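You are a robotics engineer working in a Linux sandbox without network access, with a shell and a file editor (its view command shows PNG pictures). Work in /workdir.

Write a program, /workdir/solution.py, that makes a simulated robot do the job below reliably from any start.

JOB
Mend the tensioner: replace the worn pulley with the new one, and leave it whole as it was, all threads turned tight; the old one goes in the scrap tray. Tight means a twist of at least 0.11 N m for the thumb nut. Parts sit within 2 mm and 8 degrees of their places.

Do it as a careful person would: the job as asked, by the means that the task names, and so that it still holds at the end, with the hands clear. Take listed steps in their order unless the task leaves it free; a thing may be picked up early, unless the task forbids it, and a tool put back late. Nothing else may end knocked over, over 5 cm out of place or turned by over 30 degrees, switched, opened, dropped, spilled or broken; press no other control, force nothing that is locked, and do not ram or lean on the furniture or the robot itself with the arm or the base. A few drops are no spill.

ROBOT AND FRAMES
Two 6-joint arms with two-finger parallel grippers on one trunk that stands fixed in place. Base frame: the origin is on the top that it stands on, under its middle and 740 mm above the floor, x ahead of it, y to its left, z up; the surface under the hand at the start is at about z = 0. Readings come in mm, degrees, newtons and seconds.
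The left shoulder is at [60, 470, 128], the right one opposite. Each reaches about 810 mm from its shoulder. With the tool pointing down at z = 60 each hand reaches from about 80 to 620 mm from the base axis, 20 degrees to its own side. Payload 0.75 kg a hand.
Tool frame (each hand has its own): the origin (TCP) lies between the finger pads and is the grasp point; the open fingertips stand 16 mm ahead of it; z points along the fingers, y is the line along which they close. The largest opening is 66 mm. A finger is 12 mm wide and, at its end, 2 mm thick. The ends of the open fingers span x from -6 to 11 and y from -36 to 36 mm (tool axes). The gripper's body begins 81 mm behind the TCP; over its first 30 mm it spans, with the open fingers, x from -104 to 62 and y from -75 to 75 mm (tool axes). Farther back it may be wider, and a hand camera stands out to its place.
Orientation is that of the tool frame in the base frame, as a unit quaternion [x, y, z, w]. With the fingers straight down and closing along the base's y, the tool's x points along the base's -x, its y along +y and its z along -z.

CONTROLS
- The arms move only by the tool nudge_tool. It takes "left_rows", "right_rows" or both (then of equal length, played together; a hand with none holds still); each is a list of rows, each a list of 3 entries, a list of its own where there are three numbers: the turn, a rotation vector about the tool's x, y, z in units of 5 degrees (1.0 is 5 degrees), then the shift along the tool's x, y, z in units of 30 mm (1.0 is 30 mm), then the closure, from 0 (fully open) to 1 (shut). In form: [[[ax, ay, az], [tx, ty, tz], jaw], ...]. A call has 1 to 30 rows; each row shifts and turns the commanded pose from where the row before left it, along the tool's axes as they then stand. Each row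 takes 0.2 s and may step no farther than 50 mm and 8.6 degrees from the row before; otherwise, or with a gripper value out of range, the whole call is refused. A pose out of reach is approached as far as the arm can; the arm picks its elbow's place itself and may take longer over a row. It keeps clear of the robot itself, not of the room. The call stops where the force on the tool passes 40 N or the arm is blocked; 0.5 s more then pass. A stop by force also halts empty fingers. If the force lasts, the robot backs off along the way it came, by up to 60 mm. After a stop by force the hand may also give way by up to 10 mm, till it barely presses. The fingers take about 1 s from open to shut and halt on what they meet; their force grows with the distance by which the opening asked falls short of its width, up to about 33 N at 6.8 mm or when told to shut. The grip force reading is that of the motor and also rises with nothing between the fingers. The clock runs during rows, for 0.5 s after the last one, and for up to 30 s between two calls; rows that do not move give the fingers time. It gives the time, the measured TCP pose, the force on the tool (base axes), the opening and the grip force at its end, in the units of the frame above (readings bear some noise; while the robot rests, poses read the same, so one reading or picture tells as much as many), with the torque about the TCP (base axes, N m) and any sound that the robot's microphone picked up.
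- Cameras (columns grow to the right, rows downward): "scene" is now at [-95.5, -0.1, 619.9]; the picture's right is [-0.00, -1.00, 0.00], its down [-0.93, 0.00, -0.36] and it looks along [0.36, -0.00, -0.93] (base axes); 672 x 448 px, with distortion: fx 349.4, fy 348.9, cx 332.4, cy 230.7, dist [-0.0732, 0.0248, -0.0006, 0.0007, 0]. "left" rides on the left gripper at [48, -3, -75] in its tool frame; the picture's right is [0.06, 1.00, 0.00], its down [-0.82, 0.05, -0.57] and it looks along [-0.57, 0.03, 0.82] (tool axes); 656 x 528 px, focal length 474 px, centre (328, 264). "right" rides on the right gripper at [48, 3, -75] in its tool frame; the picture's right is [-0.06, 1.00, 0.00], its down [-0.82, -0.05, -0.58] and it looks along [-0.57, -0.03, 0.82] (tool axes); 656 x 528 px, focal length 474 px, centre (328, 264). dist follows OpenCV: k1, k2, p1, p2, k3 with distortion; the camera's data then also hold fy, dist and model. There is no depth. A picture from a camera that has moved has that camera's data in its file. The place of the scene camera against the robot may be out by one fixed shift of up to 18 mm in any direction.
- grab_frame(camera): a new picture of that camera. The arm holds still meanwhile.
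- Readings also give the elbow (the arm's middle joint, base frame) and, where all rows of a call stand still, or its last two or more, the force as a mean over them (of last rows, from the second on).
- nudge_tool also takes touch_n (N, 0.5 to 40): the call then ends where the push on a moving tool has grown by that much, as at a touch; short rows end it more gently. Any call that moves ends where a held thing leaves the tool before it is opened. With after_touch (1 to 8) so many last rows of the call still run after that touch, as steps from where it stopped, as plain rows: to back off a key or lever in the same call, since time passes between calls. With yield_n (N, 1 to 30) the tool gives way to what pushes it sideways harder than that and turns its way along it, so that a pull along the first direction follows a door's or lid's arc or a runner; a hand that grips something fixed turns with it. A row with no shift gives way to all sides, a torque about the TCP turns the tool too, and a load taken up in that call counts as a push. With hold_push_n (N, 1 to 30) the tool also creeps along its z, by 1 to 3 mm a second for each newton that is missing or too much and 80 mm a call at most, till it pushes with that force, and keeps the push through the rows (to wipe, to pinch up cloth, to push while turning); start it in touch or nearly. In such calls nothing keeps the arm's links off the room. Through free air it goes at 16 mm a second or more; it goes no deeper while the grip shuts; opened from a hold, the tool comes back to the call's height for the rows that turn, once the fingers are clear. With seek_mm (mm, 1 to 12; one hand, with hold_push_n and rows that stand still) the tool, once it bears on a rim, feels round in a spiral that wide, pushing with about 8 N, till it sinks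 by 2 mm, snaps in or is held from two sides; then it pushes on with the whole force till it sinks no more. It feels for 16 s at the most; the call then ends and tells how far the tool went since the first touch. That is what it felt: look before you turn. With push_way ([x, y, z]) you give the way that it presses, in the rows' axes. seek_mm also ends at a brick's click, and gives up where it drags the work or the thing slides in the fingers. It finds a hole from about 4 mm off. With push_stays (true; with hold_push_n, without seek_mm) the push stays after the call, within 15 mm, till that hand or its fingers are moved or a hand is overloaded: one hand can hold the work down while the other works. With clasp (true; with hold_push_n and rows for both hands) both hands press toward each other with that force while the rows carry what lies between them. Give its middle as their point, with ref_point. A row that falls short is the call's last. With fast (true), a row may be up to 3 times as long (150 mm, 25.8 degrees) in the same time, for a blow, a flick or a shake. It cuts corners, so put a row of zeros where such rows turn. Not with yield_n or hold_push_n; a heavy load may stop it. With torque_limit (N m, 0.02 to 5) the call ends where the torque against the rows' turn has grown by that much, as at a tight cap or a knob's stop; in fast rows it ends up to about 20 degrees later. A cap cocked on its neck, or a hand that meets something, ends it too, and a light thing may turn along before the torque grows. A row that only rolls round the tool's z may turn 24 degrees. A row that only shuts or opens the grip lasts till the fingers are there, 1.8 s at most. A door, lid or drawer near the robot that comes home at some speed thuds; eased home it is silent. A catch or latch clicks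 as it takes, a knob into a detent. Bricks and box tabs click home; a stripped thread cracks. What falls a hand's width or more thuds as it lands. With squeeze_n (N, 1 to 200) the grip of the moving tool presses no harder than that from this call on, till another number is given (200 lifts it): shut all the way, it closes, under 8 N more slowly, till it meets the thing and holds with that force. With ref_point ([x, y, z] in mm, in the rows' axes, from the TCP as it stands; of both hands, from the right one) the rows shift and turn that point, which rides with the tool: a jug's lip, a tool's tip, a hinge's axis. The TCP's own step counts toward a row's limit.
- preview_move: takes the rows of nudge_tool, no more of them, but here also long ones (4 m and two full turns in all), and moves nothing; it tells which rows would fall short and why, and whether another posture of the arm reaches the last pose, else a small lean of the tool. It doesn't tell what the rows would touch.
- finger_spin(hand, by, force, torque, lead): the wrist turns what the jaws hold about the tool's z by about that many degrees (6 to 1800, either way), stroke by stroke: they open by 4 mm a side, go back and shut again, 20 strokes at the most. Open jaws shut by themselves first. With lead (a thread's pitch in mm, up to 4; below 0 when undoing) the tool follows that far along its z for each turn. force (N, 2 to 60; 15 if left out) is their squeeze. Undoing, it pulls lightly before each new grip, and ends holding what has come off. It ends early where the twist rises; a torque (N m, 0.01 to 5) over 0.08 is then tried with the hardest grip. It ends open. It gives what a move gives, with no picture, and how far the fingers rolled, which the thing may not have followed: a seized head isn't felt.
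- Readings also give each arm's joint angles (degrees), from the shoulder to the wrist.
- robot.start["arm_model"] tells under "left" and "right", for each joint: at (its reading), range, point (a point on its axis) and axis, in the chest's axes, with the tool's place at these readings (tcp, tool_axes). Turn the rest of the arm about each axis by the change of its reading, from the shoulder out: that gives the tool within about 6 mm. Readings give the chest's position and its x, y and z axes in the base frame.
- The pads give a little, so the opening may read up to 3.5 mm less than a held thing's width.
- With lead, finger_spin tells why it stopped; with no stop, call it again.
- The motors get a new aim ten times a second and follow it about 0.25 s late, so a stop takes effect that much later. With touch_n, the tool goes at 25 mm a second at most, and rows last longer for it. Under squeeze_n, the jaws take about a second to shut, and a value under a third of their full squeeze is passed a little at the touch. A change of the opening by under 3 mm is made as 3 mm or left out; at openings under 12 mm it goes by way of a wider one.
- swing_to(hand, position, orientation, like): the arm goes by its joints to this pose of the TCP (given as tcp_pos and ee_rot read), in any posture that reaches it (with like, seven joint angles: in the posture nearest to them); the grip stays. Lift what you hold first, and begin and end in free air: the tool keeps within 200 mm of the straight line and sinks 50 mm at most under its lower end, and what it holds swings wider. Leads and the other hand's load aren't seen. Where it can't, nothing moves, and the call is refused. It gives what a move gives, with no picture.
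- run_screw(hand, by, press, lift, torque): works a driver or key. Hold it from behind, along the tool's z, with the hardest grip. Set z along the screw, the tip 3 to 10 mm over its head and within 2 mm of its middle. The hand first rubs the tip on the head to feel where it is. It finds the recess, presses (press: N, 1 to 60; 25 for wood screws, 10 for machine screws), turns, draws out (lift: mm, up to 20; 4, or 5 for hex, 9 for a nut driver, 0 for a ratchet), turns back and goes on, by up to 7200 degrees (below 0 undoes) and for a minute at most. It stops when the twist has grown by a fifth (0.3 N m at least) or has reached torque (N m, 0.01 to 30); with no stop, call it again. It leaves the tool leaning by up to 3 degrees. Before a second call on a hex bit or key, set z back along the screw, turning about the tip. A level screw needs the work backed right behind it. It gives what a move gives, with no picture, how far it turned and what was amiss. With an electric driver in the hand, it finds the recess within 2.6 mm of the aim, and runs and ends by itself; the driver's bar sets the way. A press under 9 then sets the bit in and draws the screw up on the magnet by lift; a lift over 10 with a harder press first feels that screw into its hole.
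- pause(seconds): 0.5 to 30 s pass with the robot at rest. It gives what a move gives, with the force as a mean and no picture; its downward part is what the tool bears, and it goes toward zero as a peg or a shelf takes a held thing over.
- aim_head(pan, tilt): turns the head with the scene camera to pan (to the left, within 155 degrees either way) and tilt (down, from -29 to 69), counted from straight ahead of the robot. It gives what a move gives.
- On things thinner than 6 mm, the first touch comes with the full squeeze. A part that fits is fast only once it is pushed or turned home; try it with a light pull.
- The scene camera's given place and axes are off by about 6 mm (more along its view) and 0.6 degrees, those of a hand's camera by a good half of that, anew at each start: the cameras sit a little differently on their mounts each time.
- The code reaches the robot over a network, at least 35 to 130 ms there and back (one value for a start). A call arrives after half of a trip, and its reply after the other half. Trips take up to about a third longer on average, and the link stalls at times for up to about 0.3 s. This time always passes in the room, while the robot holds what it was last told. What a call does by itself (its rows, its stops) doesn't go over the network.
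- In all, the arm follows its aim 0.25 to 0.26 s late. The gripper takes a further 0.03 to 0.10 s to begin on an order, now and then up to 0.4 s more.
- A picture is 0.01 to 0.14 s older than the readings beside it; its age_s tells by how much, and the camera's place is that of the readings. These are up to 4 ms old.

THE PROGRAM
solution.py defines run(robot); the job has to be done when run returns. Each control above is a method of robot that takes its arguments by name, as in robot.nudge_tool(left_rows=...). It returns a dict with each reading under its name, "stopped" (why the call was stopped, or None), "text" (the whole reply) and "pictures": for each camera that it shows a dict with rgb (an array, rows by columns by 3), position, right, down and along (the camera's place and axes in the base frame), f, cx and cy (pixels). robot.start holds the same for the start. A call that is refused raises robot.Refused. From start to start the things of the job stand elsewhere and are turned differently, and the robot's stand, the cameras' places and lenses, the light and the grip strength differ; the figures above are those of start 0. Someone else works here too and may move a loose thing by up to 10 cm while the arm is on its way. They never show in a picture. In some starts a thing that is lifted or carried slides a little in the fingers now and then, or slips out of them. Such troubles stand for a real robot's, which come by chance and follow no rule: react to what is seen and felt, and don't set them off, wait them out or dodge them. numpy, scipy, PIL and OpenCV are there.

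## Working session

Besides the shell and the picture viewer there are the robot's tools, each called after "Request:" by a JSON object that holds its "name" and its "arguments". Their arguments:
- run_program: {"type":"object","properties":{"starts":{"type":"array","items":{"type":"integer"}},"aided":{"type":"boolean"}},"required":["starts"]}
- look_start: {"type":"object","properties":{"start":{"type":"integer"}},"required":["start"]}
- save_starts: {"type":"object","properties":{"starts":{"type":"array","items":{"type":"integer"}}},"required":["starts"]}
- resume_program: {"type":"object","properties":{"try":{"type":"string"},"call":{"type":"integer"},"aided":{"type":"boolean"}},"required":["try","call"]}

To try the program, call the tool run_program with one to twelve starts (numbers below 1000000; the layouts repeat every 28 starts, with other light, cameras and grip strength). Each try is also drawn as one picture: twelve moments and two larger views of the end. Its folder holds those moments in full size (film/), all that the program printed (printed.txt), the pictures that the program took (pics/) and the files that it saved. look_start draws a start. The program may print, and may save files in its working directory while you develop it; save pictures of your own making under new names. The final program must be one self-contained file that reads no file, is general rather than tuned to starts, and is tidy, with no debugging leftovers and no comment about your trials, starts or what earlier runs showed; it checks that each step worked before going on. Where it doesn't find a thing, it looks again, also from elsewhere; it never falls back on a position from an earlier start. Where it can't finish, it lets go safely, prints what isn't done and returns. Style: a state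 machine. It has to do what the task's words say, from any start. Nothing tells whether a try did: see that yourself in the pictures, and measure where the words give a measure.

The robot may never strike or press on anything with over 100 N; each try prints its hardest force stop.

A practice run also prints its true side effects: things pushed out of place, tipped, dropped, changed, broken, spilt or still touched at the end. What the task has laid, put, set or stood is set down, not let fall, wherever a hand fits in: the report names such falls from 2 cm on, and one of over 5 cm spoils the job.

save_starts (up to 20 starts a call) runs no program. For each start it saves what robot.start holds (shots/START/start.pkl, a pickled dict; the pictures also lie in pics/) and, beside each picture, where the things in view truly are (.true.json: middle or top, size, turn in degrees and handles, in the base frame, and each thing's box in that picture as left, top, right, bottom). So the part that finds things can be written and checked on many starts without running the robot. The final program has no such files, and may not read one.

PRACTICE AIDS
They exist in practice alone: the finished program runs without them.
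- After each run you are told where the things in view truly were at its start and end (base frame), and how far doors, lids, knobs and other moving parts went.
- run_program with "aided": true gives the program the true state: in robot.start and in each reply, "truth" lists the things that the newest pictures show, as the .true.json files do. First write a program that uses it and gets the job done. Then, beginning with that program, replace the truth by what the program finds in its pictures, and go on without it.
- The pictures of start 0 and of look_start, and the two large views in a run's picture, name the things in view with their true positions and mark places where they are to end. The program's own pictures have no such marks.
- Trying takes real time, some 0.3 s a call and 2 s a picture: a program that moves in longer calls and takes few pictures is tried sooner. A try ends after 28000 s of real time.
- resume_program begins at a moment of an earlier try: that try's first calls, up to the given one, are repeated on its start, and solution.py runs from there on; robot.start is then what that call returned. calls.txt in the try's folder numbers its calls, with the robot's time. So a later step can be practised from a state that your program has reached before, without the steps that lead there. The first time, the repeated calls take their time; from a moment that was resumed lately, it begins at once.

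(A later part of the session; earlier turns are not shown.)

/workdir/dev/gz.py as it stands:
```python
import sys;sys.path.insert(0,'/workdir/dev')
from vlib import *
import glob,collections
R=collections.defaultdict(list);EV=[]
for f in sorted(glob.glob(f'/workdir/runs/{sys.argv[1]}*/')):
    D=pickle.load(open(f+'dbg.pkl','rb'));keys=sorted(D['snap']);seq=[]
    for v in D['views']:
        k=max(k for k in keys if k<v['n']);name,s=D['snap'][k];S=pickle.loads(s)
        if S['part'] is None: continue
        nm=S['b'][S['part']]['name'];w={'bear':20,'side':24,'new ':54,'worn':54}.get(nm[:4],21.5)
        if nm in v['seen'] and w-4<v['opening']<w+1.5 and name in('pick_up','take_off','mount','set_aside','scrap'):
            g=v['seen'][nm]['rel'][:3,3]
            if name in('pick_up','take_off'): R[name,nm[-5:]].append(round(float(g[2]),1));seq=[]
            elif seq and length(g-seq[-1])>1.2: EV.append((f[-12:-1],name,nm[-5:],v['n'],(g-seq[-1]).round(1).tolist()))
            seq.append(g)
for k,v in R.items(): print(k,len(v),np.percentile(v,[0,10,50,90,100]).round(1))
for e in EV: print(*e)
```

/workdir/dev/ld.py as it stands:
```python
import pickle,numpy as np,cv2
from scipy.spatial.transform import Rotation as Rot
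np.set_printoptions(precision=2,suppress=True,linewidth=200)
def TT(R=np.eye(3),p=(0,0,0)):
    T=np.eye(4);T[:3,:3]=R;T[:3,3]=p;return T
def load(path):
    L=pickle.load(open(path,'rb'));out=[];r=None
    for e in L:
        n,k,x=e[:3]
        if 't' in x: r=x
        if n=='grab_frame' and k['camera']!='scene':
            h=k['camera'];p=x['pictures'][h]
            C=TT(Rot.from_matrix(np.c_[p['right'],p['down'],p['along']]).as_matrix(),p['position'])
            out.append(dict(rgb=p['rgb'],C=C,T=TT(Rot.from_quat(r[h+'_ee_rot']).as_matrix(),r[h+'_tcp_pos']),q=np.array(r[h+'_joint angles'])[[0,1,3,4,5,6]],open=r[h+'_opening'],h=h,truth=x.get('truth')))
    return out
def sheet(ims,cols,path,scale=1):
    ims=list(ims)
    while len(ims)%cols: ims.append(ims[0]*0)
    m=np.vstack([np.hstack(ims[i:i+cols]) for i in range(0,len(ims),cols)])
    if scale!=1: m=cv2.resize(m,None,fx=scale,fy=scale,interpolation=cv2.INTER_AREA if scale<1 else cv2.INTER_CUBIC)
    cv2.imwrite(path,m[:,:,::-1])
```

Request:
{"name": "run_program", "arguments": {"starts": [47,48,49,50,51,52,53,54,55,56,57,58]}}

```text
start 47: the program ran to its end; ended at 1009 s after 723 calls; force stops 0; side effects: none; picture: runs/027_start47/film.png
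truly, at the start (base frame, mm): tensioner arm middle [164.0, 37.0, 33.0], turned -114.0 degrees; pulley middle [158.0, 242.0, 21.0], turned -96.0 degrees; pulley middle [151.0, 6.0, 45.0], turned -114.0 degrees; cage side plate middle [164.0, 37.0, 55.0], turned -114.0 degrees; thumb nut middle [178.0, 68.0, 64.0], turned -114.0 degrees; thumb nut middle [151.0, 6.0, 64.0], turned -114.0 degrees; worn pulley middle [178.0, 68.0, 45.0], turned -114.0 degrees; scrap tray top [106.0, -210.0, 4.0], turned -75.0 degrees; tensioner leaflet middle [372.0, 20.0, 133.0], turned -96.0 degrees; spare part board middle [158.0, 242.0, 12.0], turned -96.0 degrees; scrap tray middle [106.0, -210.0, 13.0], turned -75.0 degrees; orange t-shirt middle [304.0, -550.0, 30.0], its own corners (two of the hem, then the upper outer ends) [[226.0, -529.0, 2.0], [292.0, -579.0, 5.0], [291.0, -636.0, 1.0], [248.0, -461.0, 1.0]], the middle of its top edge [402.0, -575.0, 9.0], 18% lying open
truly, at the end (base frame, mm): tensioner arm middle [164.0, 38.0, 33.0], turned -114.0 degrees; pulley middle [178.0, 69.0, 45.0], turned -114.0 degrees; pulley middle [150.0, 7.0, 45.0], turned -114.0 degrees; cage side plate middle [164.0, 38.0, 55.0], turned -114.0 degrees; thumb nut middle [178.0, 69.0, 64.0], turned -168.0 degrees; thumb nut middle [150.0, 7.0, 64.0], turned 168.0 degrees; worn pulley middle [105.0, -209.0, 8.0], turned -149.0 degrees; scrap tray top [105.0, -208.0, 4.0], turned -75.0 degrees; orange t-shirt middle [304.0, -550.0, 30.0], its own corners (two of the hem, then the upper outer ends) [[226.0, -529.0, 2.0], [292.0, -579.0, 5.0], [291.0, -636.0, 1.0], [248.0, -461.0, 1.0]], the middle of its top edge [402.0, -575.0, 9.0], 18% lying open; spare part board middle [158.0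, 242.0, 12.0], turned -96.0 degrees; scrap tray middle [105.0, -208.0, 13.0], turned -75.0 degrees; tensioner leaflet middle [372.0, 20.0, 133.0], turned -96.0 degrees
[767s c547] The first thumb nut is tight at 0.22 N m.
[992s c717] The second thumb nut is tight at 0.38 N m.
[1009s c723] The tensioner is mended.
[1009s c723] END

start 48: the program ran to its end; ended at 1195 s after 931 calls; force stops 0; side effects: none; picture: runs/027_start48/film.png
truly, at the start (base frame, mm): tensioner arm middle [141.0, 48.0, 33.0], turned -67.0 degrees; pulley middle [68.0, 225.0, 21.0], turned -93.0 degrees; pulley middle [154.0, 17.0, 45.0], turned -67.0 degrees; cage side plate middle [141.0, 48.0, 55.0], turned -67.0 degrees; thumb nut middle [128.0, 79.0, 64.0], turned -67.0 degrees; thumb nut middle [154.0, 17.0, 64.0], turned -67.0 degrees; worn pulley middle [128.0, 79.0, 45.0], turned -67.0 degrees; scrap tray top [150.0, -161.0, 4.0], turned -78.0 degrees; tensioner leaflet middle [390.0, -35.0, 133.0], turned -102.0 degrees; scrap tray middle [150.0, -161.0, 13.0], turned -78.0 degrees; spare part board middle [68.0, 225.0, 12.0], turned -93.0 degrees
truly, at the end (base frame, mm): tensioner arm middle [140.0, 51.0, 33.0], turned -68.0 degrees; pulley middle [128.0, 82.0, 45.0], turned -60.0 degrees; pulley middle [153.0, 19.0, 45.0], turned -68.0 degrees; cage side plate middle [140.0, 51.0, 55.0], turned -68.0 degrees; thumb nut middle [128.0, 82.0, 64.0], turned -135.0 degrees; thumb nut middle [153.0, 19.0, 64.0], turned -117.0 degrees; worn pulley middle [150.0, -161.0, 8.0], turned -94.0 degrees; scrap tray top [150.0, -161.0, 4.0], turned -78.0 degrees; orange t-shirt middle [303.0, -550.0, 30.0], its own corners (two of the hem, then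 the upper outer ends) [[226.0, -529.0, 2.0], [292.0, -579.0, 5.0], [291.0, -636.0, 1.0], [248.0, -461.0, 1.0]], the middle of its top edge [402.0, -575.0, 9.0], 18% lying open; spare part board middle [68.0, 225.0, 12.0], turned -93.0 degrees; scrap tray middle [150.0, -161.0, 13.0], turned -78.0 degrees; tensioner leaflet middle [390.0, -35.0, 133.0], turned -102.0 degrees
[274s c171] TAKE_OFF: the first thumb nut does not come off
[515s c360] MOUNT: the left arm stopped: stopped in row 19 (left hand): the held thing left the tool; the commanded pose is now the measured one
[919s c712] The first thumb nut is tight at 0.27 N m.
[1180s c925] The second thumb nut is tight at 0.28 N m.
[1195s c931] The tensioner is mended.
[1195s c931] END

start 49: the program ran to its end; ended at 1057 s after 730 calls; force stops 0; side effects: none; picture: runs/027_start49/film.png
truly, at the start (base frame, mm): tensioner arm middle [158.0, -62.0, 33.0], turned -102.0 degrees; pulley middle [128.0, 216.0, 21.0], turned -71.0 degrees; pulley middle [151.0, -96.0, 45.0], turned -102.0 degrees; cage side plate middle [158.0, -62.0, 55.0], turned -102.0 degrees; thumb nut middle [165.0, -29.0, 64.0], turned -102.0 degrees; thumb nut middle [151.0, -96.0, 64.0], turned -102.0 degrees; worn pulley middle [165.0, -29.0, 45.0], turned -102.0 degrees; scrap tray top [71.0, -259.0, 4.0], turned -128.0 degrees; orange t-shirt middle [304.0, -600.0, 30.0], its own corners (two of the hem, then the upper outer ends) [[226.0, -579.0, 2.0], [292.0, -629.0, 5.0], [291.0, -686.0, 1.0], [248.0, -511.0, 1.0]], the middle of its top edge [402.0, -625.0, 9.0], 18% lying open; scrap tray middle [71.0, -259.0, 13.0], turned -128.0 degrees; tensioner leaflet middle [378.0, -34.0, 133.0], turned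 -100.0 degrees; spare part board middle [128.0, 216.0, 12.0], turned -71.0 degrees
truly, at the end (base frame, mm): tensioner arm middle [157.0, -63.0, 33.0], turned -101.0 degrees; pulley middle [164.0, -29.0, 45.0], turned -101.0 degrees; pulley middle [151.0, -96.0, 45.0], turned -101.0 degrees; bearing cover middle [151.0, -96.0, 51.0], turned -101.0 degrees; cage side plate middle [158.0, -63.0, 55.0], turned -101.0 degrees; thumb nut middle [164.0, -29.0, 64.0], turned -176.0 degrees; thumb nut middle [151.0, -96.0, 64.0], turned -169.0 degrees; worn pulley middle [71.0, -261.0, 8.0], turned -52.0 degrees; scrap tray top [71.0, -259.0, 4.0], turned -128.0 degrees; orange t-shirt middle [304.0, -600.0, 30.0], its own corners (two of the hem, then the upper outer ends) [[226.0, -579.0, 2.0], [292.0, -629.0, 5.0], [291.0, -686.0, 1.0], [248.0, -511.0, 1.0]], the middle of its top edge [402.0, -625.0, 9.0], 18% lying open; spare part board middle [129.0, 217.0, 12.0], turned -71.0 degrees; scrap tray middle [71.0, -259.0, 13.0], turned -128.0 degrees; tensioner leaflet middle [378.0, -34.0, 133.0], turned -100.0 degrees
[329s c199] SET_ASIDE: the right arm stopped: stopped in row 19 (right hand): the held thing left the tool; the commanded pose is now the measured one
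[834s c572] The first thumb nut is tight at 0.24 N m.
[1042s c724] The second thumb nut is tight at 0.22 N m.
[1057s c730] The tensioner is mended.
[1057s c730] END

start 50: the program ran to its end; ended at 1093 s after 840 calls; force stops 0; side effects: none; picture: runs/027_start50/film.png
truly, at the start (base frame, mm): tensioner arm middle [209.0, 91.0, 33.0], turned -93.0 degrees; pulley middle [148.0, 290.0, 21.0], turned -120.0 degrees; pulley middle [207.0, 57.0, 45.0], turned -93.0 degrees; cage side plate middle [209.0, 91.0, 55.0], turned -93.0 degrees; thumb nut middle [210.0, 125.0, 64.0], turned -93.0 degrees; thumb nut middle [207.0, 57.0, 64.0], turned -93.0 degrees; worn pulley middle [210.0, 125.0, 45.0], turned -93.0 degrees; scrap tray top [143.0, -139.0, 4.0], turned -85.0 degrees; tensioner leaflet middle [397.0, 82.0, 133.0], turned -84.0 degrees; scrap tray middle [143.0, -139.0, 13.0], turned -85.0 degrees; spare part board middle [148.0, 290.0, 12.0], turned -120.0 degrees
truly, at the end (base frame, mm): tensioner arm middle [209.0, 91.0, 33.0], turned -93.0 degrees; pulley middle [210.0, 125.0, 45.0], turned -152.0 degrees; pulley middle [207.0, 57.0, 45.0], turned -93.0 degrees; cage side plate middle [208.0, 91.0, 55.0], turned -93.0 degrees; thumb nut middle [210.0, 125.0, 64.0], turned -170.0 degrees; thumb nut middle [207.0, 57.0, 64.0], turned -149.0 degrees; worn pulley middle [141.0, -138.0, 8.0], turned -116.0 degrees; scrap tray top [143.0, -139.0, 4.0], turned -85.0 degrees; orange t-shirt middle [304.0, -450.0, 30.0], its own corners (two of the hem, then the upper outer ends) [[226.0, -429.0, 2.0], [292.0, -479.0, 5.0], [291.0, -536.0, 1.0], [248.0, -361.0, 1.0]], the middle of its top edge [402.0, -475.0, 9.0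], 18% lying open; spare part board middle [148.0, 290.0, 12.0], turned -120.0 degrees; tensioner leaflet middle [397.0, 82.0, 133.0], turned -84.0 degrees; scrap tray middle [143.0, -139.0, 13.0], turned -85.0 degrees
[511s c369] MOUNT: the side plate stands 2.7 mm too high
[545s c405] MOUNT: the side plate stands 1.8 mm too high
[787s c609] The first thumb nut is tight at 0.26 N m.
[1058s c823] The second thumb nut is tight at 0.23 N m.
[1093s c840] The tensioner is mended.
[1093s c840] END

start 51: the program ran to its end; ended at 1057 s after 748 calls; force stops 0; side effects: none; picture: runs/027_start51/film.png
truly, at the start (base frame, mm): tensioner arm middle [148.0, 55.0, 33.0], turned -94.0 degrees; pulley middle [135.0, 236.0, 21.0], turned -58.0 degrees; pulley middle [146.0, 21.0, 45.0], turned -94.0 degrees; cage side plate middle [148.0, 55.0, 55.0], turned -94.0 degrees; thumb nut middle [151.0, 89.0, 64.0], turned -94.0 degrees; thumb nut middle [146.0, 21.0, 64.0], turned -94.0 degrees; worn pulley middle [151.0, 89.0, 45.0], turned -94.0 degrees; scrap tray top [123.0, -180.0, 4.0], turned -93.0 degrees; tensioner leaflet middle [398.0, -18.0, 133.0], turned -99.0 degrees; spare part board middle [135.0, 236.0, 12.0], turned -58.0 degrees; scrap tray middle [123.0, -180.0, 13.0], turned -93.0 degrees
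truly, at the end (base frame, mm): tensioner arm middle [148.0, 55.0, 33.0], turned -94.0 degrees; pulley middle [151.0, 89.0, 45.0], turned -94.0 degrees; pulley middle [146.0, 21.0, 45.0], turned -94.0 degrees; cage side plate middle [149.0, 55.0, 55.0], turned -94.0 degrees; thumb nut middle [151.0, 89.0, 64.0], turned -166.0 degrees; thumb nut middle [146.0, 21.0, 64.0], turned -152.0 degrees; worn pulley middle [124.0, -182.0, 8.0], turned -137.0 degrees; scrap tray top [123.0, -180.0, 4.0], turned -93.0 degrees; orange t-shirt middle [303.0, -550.0, 30.0], its own corners (two of the hem, then the upper outer ends) [[226.0, -529.0, 2.0], [292.0, -579.0, 5.0], [291.0, -636.0, 1.0], [248.0, -461.0, 1.0]], the middle of its top edge [402.0, -575.0, 9.0], 18% lying open; spare part board middle [135.0, 236.0, 12.0], turned -58.0 degrees; scrap tray middle [123.0, -180.0, 13.0], turned -93.0 degrees; tensioner leaflet middle [398.0, -18.0, 133.0], turned -99.0 degrees
[546s c370] MOUNT: the side plate stands 2.7 mm too high
[828s c590] The first thumb nut is tight at 0.27 N m.
[1041s c742] The second thumb nut is tight at 0.33 N m.
[1057s c748] The tensioner is mended.
[1057s c748] END

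start 52: the program ran to its end; ended at 1006 s after 738 calls; force stops 0; side effects: none; picture: runs/027_start52/film.png
truly, at the start (base frame, mm): tensioner arm middle [181.0, 37.0, 33.0], turned -111.0 degrees; pulley middle [63.0, 219.0, 21.0], turned -107.0 degrees; pulley middle [169.0, 5.0, 45.0], turned -111.0 degrees; cage side plate middle [181.0, 37.0, 55.0], turned -111.0 degrees; thumb nut middle [193.0, 68.0, 64.0], turned -111.0 degrees; thumb nut middle [169.0, 5.0, 64.0], turned -111.0 degrees; worn pulley middle [193.0, 68.0, 45.0], turned -111.0 degrees; scrap tray top [137.0, -195.0, 4.0], turned -54.0 degrees; tensioner leaflet middle [387.0, 3.0, 133.0], turned -87.0 degrees; scrap tray middle [137.0, -195.0, 13.0], turned -54.0 degrees; spare part board middle [63.0, 219.0, 12.0], turned -107.0 degrees; orange t-shirt middle [303.0, -500.0, 30.0], its own corners (two of the hem, then the upper outer ends) [[226.0, -479.0, 2.0], [292.0, -529.0, 5.0], [291.0, -586.0, 1.0], [248.0, -411.0, 1.0]], the middle of its top edge [402.0, -525.0, 9.0], 18% lying open
truly, at the end (base frame, mm): tensioner arm middle [181.0, 37.0, 33.0], turned -111.0 degrees; pulley middle [193.0, 69.0, 45.0], turned -111.0 degrees; pulley middle [169.0, 5.0, 45.0], turned -111.0 degrees; cage side plate middle [181.0, 37.0, 55.0], turned -111.0 degrees; thumb nut middle [193.0, 69.0, 64.0], turned -175.0 degrees; thumb nut middle [169.0, 5.0, 64.0], turned 170.0 degrees; worn pulley middle [134.0, -195.0, 8.0], turned -128.0 degrees; scrap tray top [134.0, -192.0, 4.0], turned -54.0 degrees; orange t-shirt middle [303.0, -500.0, 30.0], its own corners (two of the hem, then the upper outer ends) [[226.0, -479.0, 2.0], [292.0, -529.0, 5.0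], [291.0, -586.0, 1.0], [248.0, -411.0, 1.0]], the middle of its top edge [402.0, -525.0, 9.0], 18% lying open; scrap tray middle [134.0, -192.0, 13.0], turned -54.0 degrees; spare part board middle [63.0, 219.0, 12.0], turned -107.0 degrees
[548s c381] MOUNT: the side plate stands 2.5 mm too high
[777s c568] The first thumb nut is tight at 0.24 N m.
[990s c732] The second thumb nut is tight at 0.32 N m.
[1006s c738] The tensioner is mended.
[1006s c738] END

start 53: the program ran to its end; ended at 985 s after 714 calls; force stops 0; side effects: none; picture: runs/027_start53/film.png
truly, at the start (base frame, mm): tensioner arm middle [147.0, -79.0, 33.0], turned -50.0 degrees; pulley middle [63.0, 133.0, 21.0], turned -65.0 degrees; pulley middle [169.0, -106.0, 45.0], turned -50.0 degrees; cage side plate middle [147.0, -79.0, 55.0], turned -50.0 degrees; thumb nut middle [125.0, -53.0, 64.0], turned -50.0 degrees; thumb nut middle [169.0, -106.0, 64.0], turned -50.0 degrees; worn pulley middle [125.0, -53.0, 45.0], turned -50.0 degrees; scrap tray top [157.0, -283.0, 4.0], turned -71.0 degrees; scrap tray middle [157.0, -283.0, 13.0], turned -71.0 degrees; orange t-shirt middle [304.0, -600.0, 30.0], its own corners (two of the hem, then the upper outer ends) [[226.0, -579.0, 2.0], [292.0, -629.0, 5.0], [291.0, -686.0, 1.0], [248.0, -511.0, 1.0]], the middle of its top edge [402.0, -625.0, 9.0], 18% lying open
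truly, at the end (base frame, mm): tensioner arm middle [146.0, -81.0, 33.0], turned -50.0 degrees; pulley middle [124.0, -55.0, 45.0], turned -50.0 degrees; pulley middle [168.0, -107.0, 45.0], turned -50.0 degrees; bearing cover middle [168.0, -107.0, 51.0], turned -50.0 degrees; cage side plate middle [146.0, -81.0, 55.0], turned -50.0 degrees; thumb nut middle [124.0, -55.0, 64.0], turned -115.0 degrees; thumb nut middle [168.0, -107.0, 64.0], turned -103.0 degrees; worn pulley middle [153.0, -283.0, 8.0], turned -56.0 degrees; scrap tray top [155.0, -279.0, 4.0], turned -71.0 degrees; orange t-shirt middle [304.0, -600.0, 30.0], its own corners (two of the hem, then the upper outer ends) [[226.0, -579.0, 2.0], [292.0, -629.0, 5.0], [291.0, -686.0, 1.0], [248.0, -511.0, 1.0]], the middle of its top edge [402.0, -625.0, 9.0], 18% lying open; scrap tray middle [155.0, -279.0, 13.0], turned -71.0 degrees; spare part board middle [63.0, 133.0, 12.0], turned -65.0 degrees
[776s c564] The first thumb nut is tight at 0.41 N m.
[970s c708] The second thumb nut is tight at 0.24 N m.
[984s c714] The tensioner is mended.
[984s c714] END

start 54: the program ran to its end; ended at 980 s after 714 calls; force stops 0; side effects: none; picture: runs/027_start54/film.png
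truly, at the start (base frame, mm): tensioner arm middle [140.0, 46.0, 33.0], turned -84.0 degrees; pulley middle [86.0, 228.0, 21.0], turned -111.0 degrees; pulley middle [144.0, 12.0, 45.0], turned -84.0 degrees; cage side plate middle [140.0, 46.0, 55.0], turned -84.0 degrees; thumb nut middle [136.0, 79.0, 64.0], turned -84.0 degrees; thumb nut middle [144.0, 12.0, 64.0], turned -84.0 degrees; worn pulley middle [136.0, 79.0, 45.0], turned -84.0 degrees; scrap tray top [115.0, -230.0, 4.0], turned -102.0 degrees; tensioner leaflet middle [397.0, 10.0, 133.0], turned -81.0 degrees; scrap tray middle [115.0, -230.0, 13.0], turned -102.0 degrees; spare part board middle [86.0, 228.0, 12.0], turned -111.0 degrees
truly, at the end (base frame, mm): tensioner arm middle [140.0, 46.0, 33.0], turned -84.0 degrees; pulley middle [136.0, 80.0, 45.0], turned -84.0 degrees; pulley middle [144.0, 12.0, 45.0], turned -84.0 degrees; cage side plate middle [140.0, 45.0, 55.0], turned -84.0 degrees; thumb nut middle [136.0, 79.0, 64.0], turned -170.0 degrees; thumb nut middle [144.0, 12.0, 64.0], turned -154.0 degrees; worn pulley middle [115.0, -230.0, 8.0], turned -177.0 degrees; scrap tray top [115.0, -226.0, 4.0], turned -102.0 degrees; orange t-shirt middle [303.0, -550.0, 30.0], its own corners (two of the hem, then the upper outer ends) [[226.0, -529.0, 2.0], [292.0, -579.0, 5.0], [291.0, -636.0, 1.0], [248.0, -461.0, 1.0]], the middle of its top edge [402.0, -575.0, 9.0], 18% lying open; scrap tray middle [115.0, -226.0, 13.0], turned -102.0 degrees; spare part board middle [86.0, 229.0, 12.0], turned -111.0 degrees
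[761s c552] The first thumb nut is tight at 0.36 N m.
[964s c708] The second thumb nut is tight at 0.33 N m.
[980s c714] The tensioner is mended.
[980s c714] END

start 55: the program ran to its end; ended at 987 s after 698 calls; force stops 0; side effects: none; picture: runs/027_start55/film.png
truly, at the start (base frame, mm): tensioner arm middle [154.0, 41.0, 33.0], turned -55.0 degrees; pulley middle [103.0, 260.0, 21.0], turned -53.0 degrees; pulley middle [174.0, 13.0, 45.0], turned -55.0 degrees; cage side plate middle [154.0, 41.0, 55.0], turned -55.0 degrees; thumb nut middle [135.0, 69.0, 64.0], turned -55.0 degrees; thumb nut middle [174.0, 13.0, 64.0], turned -55.0 degrees; worn pulley middle [135.0, 69.0, 45.0], turned -55.0 degrees; scrap tray top [89.0, -175.0, 4.0], turned -82.0 degrees; tensioner leaflet middle [388.0, 81.0, 133.0], turned -80.0 degrees; scrap tray middle [89.0, -175.0, 13.0], turned -82.0 degrees; spare part board middle [103.0, 260.0, 12.0], turned -53.0 degrees; orange t-shirt middle [303.0, -500.0, 30.0], its own corners (two of the hem, then the upper outer ends) [[226.0, -479.0, 2.0], [292.0, -529.0, 5.0], [291.0, -586.0, 1.0], [248.0, -411.0, 1.0]], the middle of its top edge [402.0, -525.0, 9.0], 18% lying open
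truly, at the end (base frame, mm): tensioner arm middle [154.0, 41.0, 33.0], turned -55.0 degrees; pulley middle [135.0, 69.0, 45.0], turned -55.0 degrees; pulley middle [174.0, 13.0, 45.0], turned -55.0 degrees; cage side plate middle [154.0, 41.0, 55.0], turned -55.0 degrees; thumb nut middle [135.0, 69.0, 64.0], turned -137.0 degrees; thumb nut middle [174.0, 13.0, 64.0], turned -106.0 degrees; worn pulley middle [87.0, -173.0, 8.0], turned -126.0 degrees; scrap tray top [87.0, -171.0, 4.0], turned -82.0 degrees; orange t-shirt middle [303.0, -500.0, 30.0], its own corners (two of the hem, then the upper outer ends) [[226.0, -479.0, 2.0], [292.0, -529.0, 5.0], [291.0, -586.0, 1.0], [248.0, -411.0, 1.0]], the middle of its top edge [402.0, -525.0, 9.0], 18% lying open; spare part board middle [103.0, 260.0, 12.0], turned -53.0 degrees; tensioner leaflet middle [388.0, 81.0, 133.0], turned -80.0 degrees; scrap tray middle [87.0, -171.0, 13.0], turned -82.0 degrees
[760s c535] The first thumb nut is tight at 0.32 N m.
[970s c692] The second thumb nut is tight at 0.23 N m.
[987s c698] The tensioner is mended.
[987s c698] END

start 56: the program ran to its end; ended at 1035 s after 797 calls; force stops 0; side effects: none; picture: runs/027_start56/film.png
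truly, at the start (base frame, mm): tensioner arm middle [174.0, 110.0, 33.0], turned -97.0 degrees; pulley middle [138.0, 294.0, 21.0], turned -103.0 degrees; pulley middle [170.0, 76.0, 45.0], turned -97.0 degrees; cage side plate middle [174.0, 110.0, 55.0], turned -97.0 degrees; thumb nut middle [178.0, 144.0, 64.0], turned -97.0 degrees; thumb nut middle [170.0, 76.0, 64.0], turned -97.0 degrees; worn pulley middle [178.0, 144.0, 45.0], turned -97.0 degrees; scrap tray top [150.0, -110.0, 4.0], turned -79.0 degrees; tensioner leaflet middle [390.0, 45.0, 133.0], turned -93.0 degrees; scrap tray middle [150.0, -110.0, 13.0], turned -79.0 degrees; spare part board middle [138.0, 294.0, 12.0], turned -103.0 degrees
truly, at the end (base frame, mm): tensioner arm middle [174.0, 110.0, 33.0], turned -97.0 degrees; pulley middle [178.0, 144.0, 45.0], turned -97.0 degrees; pulley middle [170.0, 76.0, 45.0], turned -97.0 degrees; cage side plate middle [174.0, 110.0, 55.0], turned -97.0 degrees; thumb nut middle [178.0, 144.0, 64.0], turned -158.0 degrees; thumb nut middle [170.0, 77.0, 64.0], turned -166.0 degrees; worn pulley middle [150.0, -110.0, 8.0], turned -154.0 degrees; scrap tray top [150.0, -110.0, 4.0], turned -79.0 degrees; orange t-shirt middle [303.0, -500.0, 30.0], its own corners (two of the hem, then the upper outer ends) [[226.0, -479.0, 2.0], [292.0, -529.0, 5.0], [291.0, -586.0, 1.0], [248.0, -411.0, 1.0]], the middle of its top edge [402.0, -525.0, 9.0], 18% lying open; spare part board middle [137.0, 294.0, 12.0], turned -103.0 degrees; tensioner leaflet middle [390.0, 45.0, 133.0], turned -93.0 degrees; scrap tray middle [150.0, -110.0, 13.0], turned -79.0 degrees
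[725s c558] The first thumb nut is tight at 0.23 N m.
[1000s c780] The second thumb nut is tight at 0.25 N m.
[1035s c797] The tensioner is mended.
[1035s c797] END

start 57: the program ran to its end; ended at 974 s after 710 calls; force stops 0; side effects: none; picture: runs/027_start57/film.png
truly, at the start (base frame, mm): tensioner arm middle [122.0, 33.0, 33.0], turned -101.0 degrees; pulley middle [138.0, 226.0, 21.0], turned -91.0 degrees; pulley middle [115.0, 0.0, 45.0], turned -101.0 degrees; cage side plate middle [122.0, 33.0, 55.0], turned -101.0 degrees; thumb nut middle [129.0, 67.0, 64.0], turned -101.0 degrees; thumb nut middle [115.0, 0.0, 64.0], turned -101.0 degrees; worn pulley middle [129.0, 67.0, 45.0], turned -101.0 degrees; scrap tray top [155.0, -201.0, 4.0], turned -102.0 degrees; tensioner leaflet middle [390.0, -37.0, 133.0], turned -98.0 degrees; scrap tray middle [155.0, -201.0, 13.0], turned -102.0 degrees; spare part board middle [138.0, 226.0, 12.0], turned -91.0 degrees; orange t-shirt middle [303.0, -550.0, 30.0], its own corners (two of the hem, then the upper outer ends) [[226.0, -529.0, 2.0], [292.0, -579.0, 5.0], [291.0, -636.0, 1.0], [248.0, -461.0, 1.0]], the middle of its top edge [402.0, -575.0, 9.0], 18% lying open
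truly, at the end (base frame, mm): tensioner arm middle [122.0, 33.0, 33.0], turned -101.0 degrees; pulley middle [129.0, 67.0, 45.0], turned -101.0 degrees; pulley middle [115.0, 0.0, 45.0], turned -101.0 degrees; cage side plate middle [122.0, 34.0, 55.0], turned -102.0 degrees; thumb nut middle [129.0, 67.0, 64.0], turned 168.0 degrees; thumb nut middle [115.0, 0.0, 64.0], turned -159.0 degrees; worn pulley middle [155.0, -199.0, 8.0], turned -176.0 degrees; scrap tray top [155.0, -198.0, 4.0], turned -102.0 degrees; orange t-shirt middle [303.0, -550.0, 30.0], its own corners (two of the hem, then the upper outer ends) [[226.0, -529.0, 2.0], [292.0, -579.0, 5.0], [291.0, -636.0, 1.0], [248.0, -461.0, 1.0]], the middle of its top edge [402.0, -575.0, 9.0], 18% lying open; spare part board middle [138.0, 227.0, 12.0], turned -91.0 degrees; scrap tray middle [155.0, -198.0, 13.0], turned -102.0 degrees; tensioner leaflet middle [390.0, -37.0, 133.0], turned -98.0 degrees
[742s c538] The first thumb nut is tight at 0.30 N m.
[958s c704] The second thumb nut is tight at 0.30 N m.
[974s c710] The tensioner is mended.
[974s c710] END

start 58: the program ran to its end; ended at 1067 s after 799 calls; force stops 0; side effects: none; picture: runs/027_start58/film.png
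truly, at the start (base frame, mm): tensioner arm middle [151.0, 34.0, 33.0], turned -55.0 degrees; pulley middle [97.0, 238.0, 21.0], turned -103.0 degrees; pulley middle [171.0, 7.0, 45.0], turned -55.0 degrees; cage side plate middle [151.0, 34.0, 55.0], turned -55.0 degrees; thumb nut middle [132.0, 62.0, 64.0], turned -55.0 degrees; thumb nut middle [171.0, 7.0, 64.0], turned -55.0 degrees; worn pulley middle [132.0, 62.0, 45.0], turned -55.0 degrees; scrap tray top [106.0, -156.0, 4.0], turned -74.0 degrees; tensioner leaflet middle [388.0, 35.0, 133.0], turned -95.0 degrees; scrap tray middle [106.0, -156.0, 13.0], turned -74.0 degrees; spare part board middle [97.0, 238.0, 12.0], turned -103.0 degrees; orange t-shirt middle [304.0, -550.0, 30.0], its own corners (two of the hem, then the upper outer ends) [[226.0, -529.0, 2.0], [292.0, -579.0, 5.0], [291.0, -636.0, 1.0], [248.0, -461.0, 1.0]], the middle of its top edge [402.0, -575.0, 9.0], 18% lying open
truly, at the end (base frame, mm): tensioner arm middle [151.0, 35.0, 33.0], turned -54.0 degrees; pulley middle [132.0, 62.0, 45.0], turned -114.0 degrees; pulley middle [171.0, 7.0, 45.0], turned -54.0 degrees; cage side plate middle [151.0, 34.0, 55.0], turned -54.0 degrees; thumb nut middle [132.0, 62.0, 64.0], turned -115.0 degrees; thumb nut middle [171.0, 7.0, 64.0], turned -106.0 degrees; worn pulley middle [108.0, -159.0, 8.0], turned -58.0 degrees; scrap tray top [109.0, -160.0, 4.0], turned -75.0 degrees; orange t-shirt middle [304.0, -550.0, 30.0], its own corners (two of the hem, then the upper outer ends) [[226.0, -529.0, 2.0], [292.0, -579.0, 5.0], [291.0, -636.0, 1.0], [248.0, -461.0, 1.0]], the middle of its top edge [402.0, -575.0, 9.0], 18% lying open; spare part board middle [97.0, 239.0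, 12.0], turned -103.0 degrees; scrap tray middle [109.0, -160.0, 13.0], turned -75.0 degrees; tensioner leaflet middle [388.0, 35.0, 133.0], turned -95.0 degrees
[479s c323] PICK_UP: the bearing cover is not in sight
[600s c436] MOUNT: the side plate stands 2.7 mm too high
[799s c596] The first thumb nut is tight at 0.25 N m.
[1051s c793] The second thumb nut is tight at 0.24 N m.
[1067s c799] The tensioner is mended.
[1067s c799] END
```

```bash
cd /workdir/dev; grep -B22 -m1 "too high" ../runs/027_start51/log.txt | sed -E 's/(tensio|good p|new pu|bearin|other |side p):[0-9./]+ ?//g' | cut -c1-230; echo; grep -B9 -m1 "too high" ../runs/027_start52/log.txt | sed -E 's/(tensio|good p|new pu|bearin|other |side p):[0-9./]+ ?//g' | cut -c1-230; for r in 48 49; do echo; grep -B7 -A14 -m1 "left the tool" ../runs/027_start$r/log.txt | sed -E 's/(tensio|good p|new pu|bearin|other |worn p):[0-9./]+ ?//g'| cut -c1-200; done
```

```text
[507s c333 p76]   gauge bearing cover True rise -0.55 yaw -30.0 [ 0.73 63.  ]
[508s c334 p76] STATE pick_up side plate left
[511s c337 p77]   locate side plate [ 44.87 163.86   0.03] [ 0.31 -0.35 -0.04  0.29  0.38  0.08] 
[513s c340 p78]   locate side plate [ 44.31 163.83   0.24] [-0.56 -0.03  0.21 -0.59 -0.61 -0.05] 
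[516s c342 p79]   locate side plate [ 44.34 164.11   0.13] [ 0.03  0.28 -0.11 -0.04 -0.07  0.03] 
[519s c345 p79]   touch True 2.9->0.6 [ 0.   4.9 11.9]
[521s c347 p79]   jaws (0,) 22.9 [-0.2  1.5  0.7]
[523s c349 p80] STATE mount side plate left
[528s c352 p81]   sight [-0.15 -0.52 -0.2   0.09 -0.15 -0.02] held [ 0.18  0.12 27.33  0.62 -0.36 -0.01] grip [3.14 0.04 0.55] 0.3 F [-0.4  2.6  0.1]
[530s c354 p82]   sight [ 0.03 -0.11  0.1   0.19 -0.12  0.03] held [-0.19  0.15 18.15  0.33 -0.55  0.02] grip [2.99 0.04 0.55] 0.2 F [ 0.3 -2.4  3.3]
[530s c354 p82]   trim [ 0.29 -0.59 -1.65 -0.78  0.46 -0.02]
[531s c355 p82]   trim [ 0.3   0.69 -0.51 -0.66  0.21 -0.01]
[532s c356 p82]   trim [-0.3  -0.67 -0.35 -1.14  0.37  0.09]
[533s c357 p82]   trim [ 0.86 -0.53 -0.29 -1.07  0.13  0.01]
[534s c358 p82]   trim [ 0.61  0.24 -0.5  -0.82  0.21  0.16]
[535s c360 p83]   sight [-0.29  0.09  0.02  0.15 -0.12  0.12] held [-0.09 -0.36 17.01  0.29 -0.64 -0.22] grip [2.99 0.04 0.54] 0.3 F [ 0.3  3.5 -2.3]
[538s c362 p83]   touch False 70.5->63.9 [0.5 2.3 1.5]
[538s c363 p84]   sight [-0.26 -0.17  0.05  0.19 -0.13  0.06] held [ 0.1   0.37 10.53  1.06 -0.76 -0.21] grip [3.02 0.05 0.52] 0.5 F [0.5 2.3 1.5]
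[542s c366 p84]   touch True 55.6->55.6 [-1.2  8.3  5.5]
[544s c368 p84]   jaws (40,) 39.8 [ 1.2 -5.3 -0.4]
[546s c370 p85]   sight [ 0.17  0.23 -0.19 -0.08 -0.17 -0.01] 
[546s c370 p85]   gauge side plate True rise 2.73 yaw -0.1 [  0.98 108.  ]
[546s c370 p85] !! MOUNT: the side plate stands 2.7 mm too high

[536s c368 p82]   trim [-0.08  1.38 -0.62  0.08  0.47 -0.38]
[537s c369 p82]   trim [ 0.31  0.76 -0.58 -0.13  0.17  0.14]
[538s c371 p83]   sight [ 0.06  0.03  0.08  0.03  0.03 -0.06] held [ 0.22 -0.38 17.17 -0.14 -0.6   0.05] grip [3.12 0.06 0.33] 0.9 F [-0.7  0.8 -0.7]
[541s c373 p83]   touch False 70.5->62.7 [-0.7  2.4  1.5]
[541s c374 p84]   sight [-0.02  0.19  0.07 -0.08 -0.1   0.05] held [ 0.16  0.08  9.49  0.55 -0.6   0.03] grip [3.1  0.07 0.32] 1.1 F [-0.7  2.4  1.5]
[544s c377 p84]   touch True 54.9->54.9 [-0.4  4.4  8.6]
[546s c379 p84]   jaws (40,) 39.8 [ 0.5 -0.6 -0.4]
[548s c381 p85]   sight [ 0.18 -0.18 -0.1  -0.07 -0.14 -0.06] 
[548s c381 p85]   gauge side plate True rise 2.52 yaw 0.1 [  1. 101.]
[548s c381 p85] !! MOUNT: the side plate stands 2.5 mm too high

[495s c344 p73]   locate bearing cover [255.94  82.25  -0.24] [-0.33  0.06 -0.11  0.1   0.08  0.  ] 
[500s c347 p74]   locate bearing cover [255.72  82.    -0.38] [-0.22 -0.25 -0.15  0.09 -0.24 -0.  ] 
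[501s c349 p75]   locate bearing cover [255.35  81.72  -0.6 ] [-0.36 -0.29 -0.22  0.22 -0.33  0.  ] 
[501s c349 p75]   trim [ 0.41 -1.29 -0.43  0.1  -0.58  0.27]
[505s c353 p75]   touch True 2.7->-0.9 [-2.8  4.   7.4]
[508s c355 p75]   jaws (0,) 17.6 [ 1.2 -2.8  3.2]
[509s c357 p76] STATE mount bearing cover left
[514s c359 p76] nudge_tool left {} {'stopped': 'stopped in row 19 (left hand): the held thing left the tool; the commanded pose is now the measured one'} F [-0.6  1.  -0.7] open 0.0
[515s c360 p76] !! MOUNT: the left arm stopped: stopped in row 19 (left hand): the held thing left the tool; the commanded pose is now the measured one
[515s c360 p76] STATE recover bearing cover left
[517s c362 p76]   jaws (14.0,) 14.0 [ 1.  -4.5  0.3]
[518s c363 p76] STATE search bearing cover left
[521s c367 p77]   sight [-0.12 -0.72 -0.18 -0.05 -0.05 -0.12] 
[526s c370 p78]   sight [-0.26 -0.01 -0.34  0.18 -0.06 -0.05] 
[526s c370 p78]   gauge bearing cover False rise 0.00 yaw 0.0 [ 0.34 58.  ]
[526s c370 p78]   detect bearing cover [140.21  87.1   85.59] True [160.02  83.84  43.27] 10 [ 0.9 63. ]
[530s c371 p78] STATE pick_up bearing cover left
[534s c374 p79]   locate bearing cover [158.71  83.9   43.71] [-1.31  0.06  0.44 -1.27 -0.37  0.  ] 
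[537s c377 p80]   locate bearing cover [158.24  84.15  42.75] [-0.47  0.25 -0.95 -2.34 -0.2   0.  ] 
[537s c377 p80]   trim [-1.44  1.25 -1.11 -2.11 -0.11  0.12]
[540s c380 p81]   locate bearing cover [158.87  83.67  41.82] [ 0.63 -0.48 -0.94  3.02  3.1  -0.  ] 
[540s c380 p81]   trim [ 0.7  -1.56 -1.33  2.71  3.13 -0.03]

[310s c186 p38]   sight [ 0.13  0.15 -0.02  0.09 -0.13  0.07] side p:0.90/107
[310s c186 p38]   gauge side plate True rise -0.13 yaw 0.0 [  0.89 107.  ]
[313s c188 p38]   touch False 53.2->46.9 [-0.5 -2.   2.4]
[315s c190 p38]   jaws (0,) 22.9 [1.2 4.7 1.2]
[316s c192 p39]   sight [-0.05  0.11 -0.17 -0.03 -0.02 -0.05] side p:0.85/108 held [-0.53 -0.08  4.98 -0.41  0.2  -0.05] grip [ 2.56 -0.02 -5.74] 1.0 F [ 0.  -0.4 -4.7]
[318s c193 p39] STATE set_aside side plate right
[323s c196 p40]   FAIL locate the first thumb nut is not in sight side p:1.00/109 first :0.92/25
[328s c198 p40] nudge_tool right {} {'stopped': 'stopped in row 19 (right hand): the held thing left the tool; the commanded pose is now the measured one'} F [-0.5  0.3  0.1] open 0.0
[329s c199 p40] !! SET_ASIDE: the right arm stopped: stopped in row 19 (right hand): the held thing left the tool; the commanded pose is now the measured one
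[329s c199 p40] STATE recover side plate right
[331s c201 p40]   jaws (14.0,) 14.1 [-0.6  0.2 -1.4]
[333s c202 p40] STATE search side plate right
[340s c209 p42]   detect side plate [ 264.17 -358.58   90.57] True [ 244.6  -327.43    1.21] 0 [  1. 158.]
[371s c210 p42] STATE take_off bearing cover right
[376s c213 p43]   sight [-0.    0.18  0.27 -0.01  0.13  0.05] 
[376s c213 p43]   gauge bearing cover True rise -0.11 yaw -0.0 [ 0.79 63.  ]
[378s c215 p44]   sight [-0.17 -0.26  0.02  0.04  0.08 -0.03] 
[378s c215 p44]   gauge bearing cover True rise -0.71 yaw -0.0 [ 0.75 56.  ]
[378s c215 p44]   trim [ 0.62  0.47 -1.76  0.15 -0.19  0.08]
[382s c218 p44]   jaws (0,) 18.9 [-0.4 -2.9 -1. ]
[383s c220 p45]   sight [-0.17  0.23 -0.03 -0.01  0.1   0.01] held [ 0.33  0.11  3.78 -3.19  0.7  -0.12] grip [ 3.77 -0.05  2.02] 3.3 F [-0.1  1.2 -4.7]
[386s c221 p45] STATE set_aside bearing cover right
```

```bash
cd /workdir/dev; python3 gz.py '027*' | grep -v scrap | cut -c1-120; for d in ../runs/027*; do echo $(basename $d) $(grep -m1 "locate side" $d/log.txt | cut -c1-150); done
```

```text
('take_off', 'b nut') 25 [2.3 2.5 3.8 4.6 4.9]
('take_off', 'plate') 17 [-6.8 -6.2 -4.6 -4.  -3.7]
('take_off', 'cover') 12 [0.7 1.  1.6 2.2 2.3]
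('take_off', 'ulley') 12 [-4.7 -4.2 -2.6 -1.3 -0.6]
('pick_up', 'ulley') 12 [-3.  -2.2 -1.8 -1.4 -1.1]
('pick_up', 'cover') 13 [0.2 0.4 1.2 2.3 3.3]
('pick_up', 'plate') 13 [0.3 0.3 0.4 0.6 0.6]
('pick_up', 'b nut') 24 [2.2 2.5 3.8 4.5 4.9]
027_start48 set_aside plate 228 [-0.0, 0.0, 1.2]
027_start49 set_aside plate 196 [0.0, 0.0, 3.3]
027_start49 mount cover 320 [-0.5, -0.2, 1.4]
027_start50 mount b nut 627 [-0.1, 0.0, 1.6]
027_start56 set_aside plate 208 [-0.2, 0.0, 3.8]
027_start56 mount plate 371 [0.0, -0.0, 2.1]
027_start58 set_aside plate 206 [0.2, -0.0, 5.4]
027_start58 mount cover 354 [3.2, -0.2, -4.3]
027_start58 mount cover 356 [-1.7, -0.0, 3.9]
027_start47 [344s c213 p42] locate side plate [ -9.81 235.74 -0.36] [-0.5 0.4 -0.36 0.35 -0.03 0.15] side p:1.00/126
027_start48 [357s c239 p47] locate side plate [240.19 250.49 -0.62] [-0.11 1.38 -0.62 0.78 0.79 0.27] side p:1.00/126
027_start49 [555s c352 p78] locate side plate [ 244. -327.65 0.83] [-0.6 -0.22 -0.38 -0.33 0.42 -0.03] side p:1.00/158
027_start50 [332s c213 p42] locate side plate [ 3.73 221.95 -0.15] [-0.33 0.38 -0.15 0.25 -0.04 -0.03] side p:1.00/129
027_start51 [337s c202 p42] locate side plate [ 44.57 164.21 0.08] [-0.28 0.42 0.08 -0.04 -0.08 0.1 ] side p:1.00/128
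027_start52 [329s c205 p42] locate side plate [295.93 361.06 -0.06] [-0.34 -0.47 -0.06 0.06 0.15 0.51] side p:1.00/148
027_start53 [328s c206 p42] locate side plate [199.71 23.16 0.06] [-0.27 -0.2 0.06 0.02 -0. 0.26] side p:0.98/139
027_start54 [341s c216 p42] locate side plate [-10.68 250.38 -0.53] [-1.06 0.95 -0.53 0.58 -0.13 -0.03] side p:1.00/150
027_start55 [331s c199 p42] locate side plate [ 32.14 179.44 0.14] [0.27 0.66 0.14 0.2 0.12 0.13] side p:1.00/111
027_start56 [335s c221 p42] locate side plate [-25.54 219.16 0.28] [-0.88 -0.59 0.28 0.02 -0.21 0.4 ] side p:0.98/117
027_start57 [335s c208 p42] locate side plate [ 18.32 207.65 -0.3 ] [ 0.37 -0.22 -0.3 0.27 0.01 -0.09] side p:1.00/134
027_start58 [343s c217 p42] locate side plate [ -9.15 235.29 0.48] [ 0.73 -0.09 0.48 -0.43 0.11 0.09] side p:1.00/122
```

```bash
cd /workdir/dev; cat multi.py | head -20; grep -h -c "too high" ../runs/02[1-6]*/log.txt | tr '\n' ' '; echo; for d in ../runs/02[4-7]*; do awk -v n=$(basename $d) '/STATE mount side/{m=1} m&&/touch/{t=$0} m&&/gauge side/{sub(/.*touch/,"",t); print n,t,$9; m=0}' $d/log.txt; done | tail -42
```

```text
#!/usr/bin/env python3
# multi.py RUNNO start:pic,... body [cols] [half] [scale] [raw]: crops round a body
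import sys,pickle,cv2,numpy as np,show
from ld import sheet
a=sys.argv;ims=[];h=int(a[5]) if len(a)>5 else 60;s=float(a[6]) if len(a)>6 else 2
for t in a[2].split(','):
    st,i=t.split(':');i=int(i);d=show.rundir(f'{a[1]}_start{st}')
    v=[v for v in pickle.load(open(d+'/dbg.pkl','rb'))['views'] if v['i']==i][0]
    b=[b for k,b in v['seen'].items() if k.startswith(a[3])][0];c=b['pts'].mean(0).round().astype(int)-h
    im=cv2.copyMakeBorder(cv2.imread(show.pics(d)[i-1])[:,:,::-1],300,300,300,300,0)[c[1]+300:c[1]+300+2*h,c[0]+300:c[0]+300+2*h]
    im=cv2.resize((255*(im/255)**.75).astype(np.uint8),None,fx=s,fy=s,interpolation=cv2.INTER_CUBIC)
    if len(a)<=7:
        for x,o in zip(b['pts'],b['ok']): cv2.circle(im,tuple((((x-c+.5)*s-.5)*16).round().astype(int).tolist()),14,(0,255,0) if o else (255,0,255),-1,cv2.LINE_AA,4)
    ims.append(cv2.putText(im,t,(4,im.shape[0]-6),0,.5,(255,255,0),1))
sheet(ims,min(int(a[4]) if len(a)>4 else 6,len(ims)),'/tmp/a.png')
0 0 0 0 0 1 0 0 0 0 0 0 0 1 0 1 0 0 0 0 0 0 0 0 0 0 0 1 0 0 0 0 0 0 0 0 0 0 0 0 0 0 0 0 0 0 0 0 0 0 0 0 0 0 0 
024_start10  True 54.2->53.4 [-1.  -3.   8.8] 0.52
024_start15  True 54.8->53.3 [-1.1  5.   5.5] 0.32
024_start19  True 55.6->55.5 [-1.4  3.7  4. ] 1.45
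024_start2  True 54.7->53.4 [-1.6  2.7  6.9] 0.20
024_start22  True 54.9->54.1 [-1.5  5.6  8. ] -0.03
024_start24  True 55.3->54.5 [-1.8  6.1  4. ] 0.75
024_start3  True 55.2->55.2 [-2.3  8.8  6.2] 2.36
024_start3  True 52.3->51.6 [-0.7  2.1  5.6] 1.56
024_start4  True 53.7->53.4 [-0.4  3.1  8.9] 0.29
024_start6  True 54.4->53.4 [-1.4  6.7  6.3] 0.28
024_start9  True 53.2->53.2 [-0.1  3.2  7. ] -0.06
025_start26  0.00
025_start28  True 55.1->55.1 [-2.   5.3  6.1] 0.17
025_start30  True 53.8->53.9 [-1.3  4.9  9.5] 0.41
025_start32  True 54.0->54.1 [-0.8  4.1  5.5] 0.13
025_start34  True 55.1->55.1 [-0.5  2.3  6.1] 1.62
025_start36  True 55.0->55.0 [-3.1  6.5  7. ] 0.42
025_start37  True 54.9->53.2 [-1.4  6.8  5.7] -0.12
026_start36  -0.19
026_start39  True 57.6->56.8 [-1.5  4.7  7.6] 1.67
026_start41  True 53.1->52.9 [-2.4  9.9  8.6] 0.04
026_start42  True 55.2->54.3 [-1.7 -3.4  6.6] -0.29
026_start43  True 53.5->53.3 [-0.5  3.   6.2] 0.13
026_start44  0.00
026_start45  True 54.7->53.0 [-0.2  2.9  6.7] 0.36
027_start47  True 54.9->54.9 [-2.5  9.7  6.2] -0.13
027_start48  True 52.9->52.9 [-1.6  8.4  5.6] -0.34
027_start49  True 55.0->54.1 [-0.8 -2.3  8.8] 0.26
027_start50  True 55.6->55.4 [-2.2  4.5  8.5] 2.67
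027_start50  True 51.2->51.2 [ 0.1 -0.9  9.7] 1.77
027_start50  True 48.2->47.8 [-0.7  2.4  6.5] 0.58
027_start51  True 55.6->55.6 [-1.2  8.3  5.5] 2.73
027_start51  True 50.2->49.6 [ 0.8 -1.4  6.9] 0.12
027_start52  True 54.9->54.9 [-0.4  4.4  8.6] 2.52
027_start52  True 46.6->46.1 [0.3 1.4 8.9] 0.30
027_start53  True 54.4->53.5 [ 0.5 -1.1  4.1] -0.23
027_start54  True 53.5->53.3 [0. 4. 6.] 0.38
027_start55  True 55.3->55.3 [-0.4  7.6  4.7] 0.65
027_start56  True 57.0->55.5 [-0.5  4.9  8.6] 0.41
027_start57  True 55.1->55.1 [-0.6  3.9  6.3] 0.12
027_start58  True 55.3->55.3 [-1.4  2.6  7.3] 2.75
027_start58  True 48.9->49.0 [-0.8  6.5  5.8] 0.68
```

```bash
cd /workdir/dev; python3 show.py 027_start51 84,85,86,40 2 0.8
```

```text
(no output)
```

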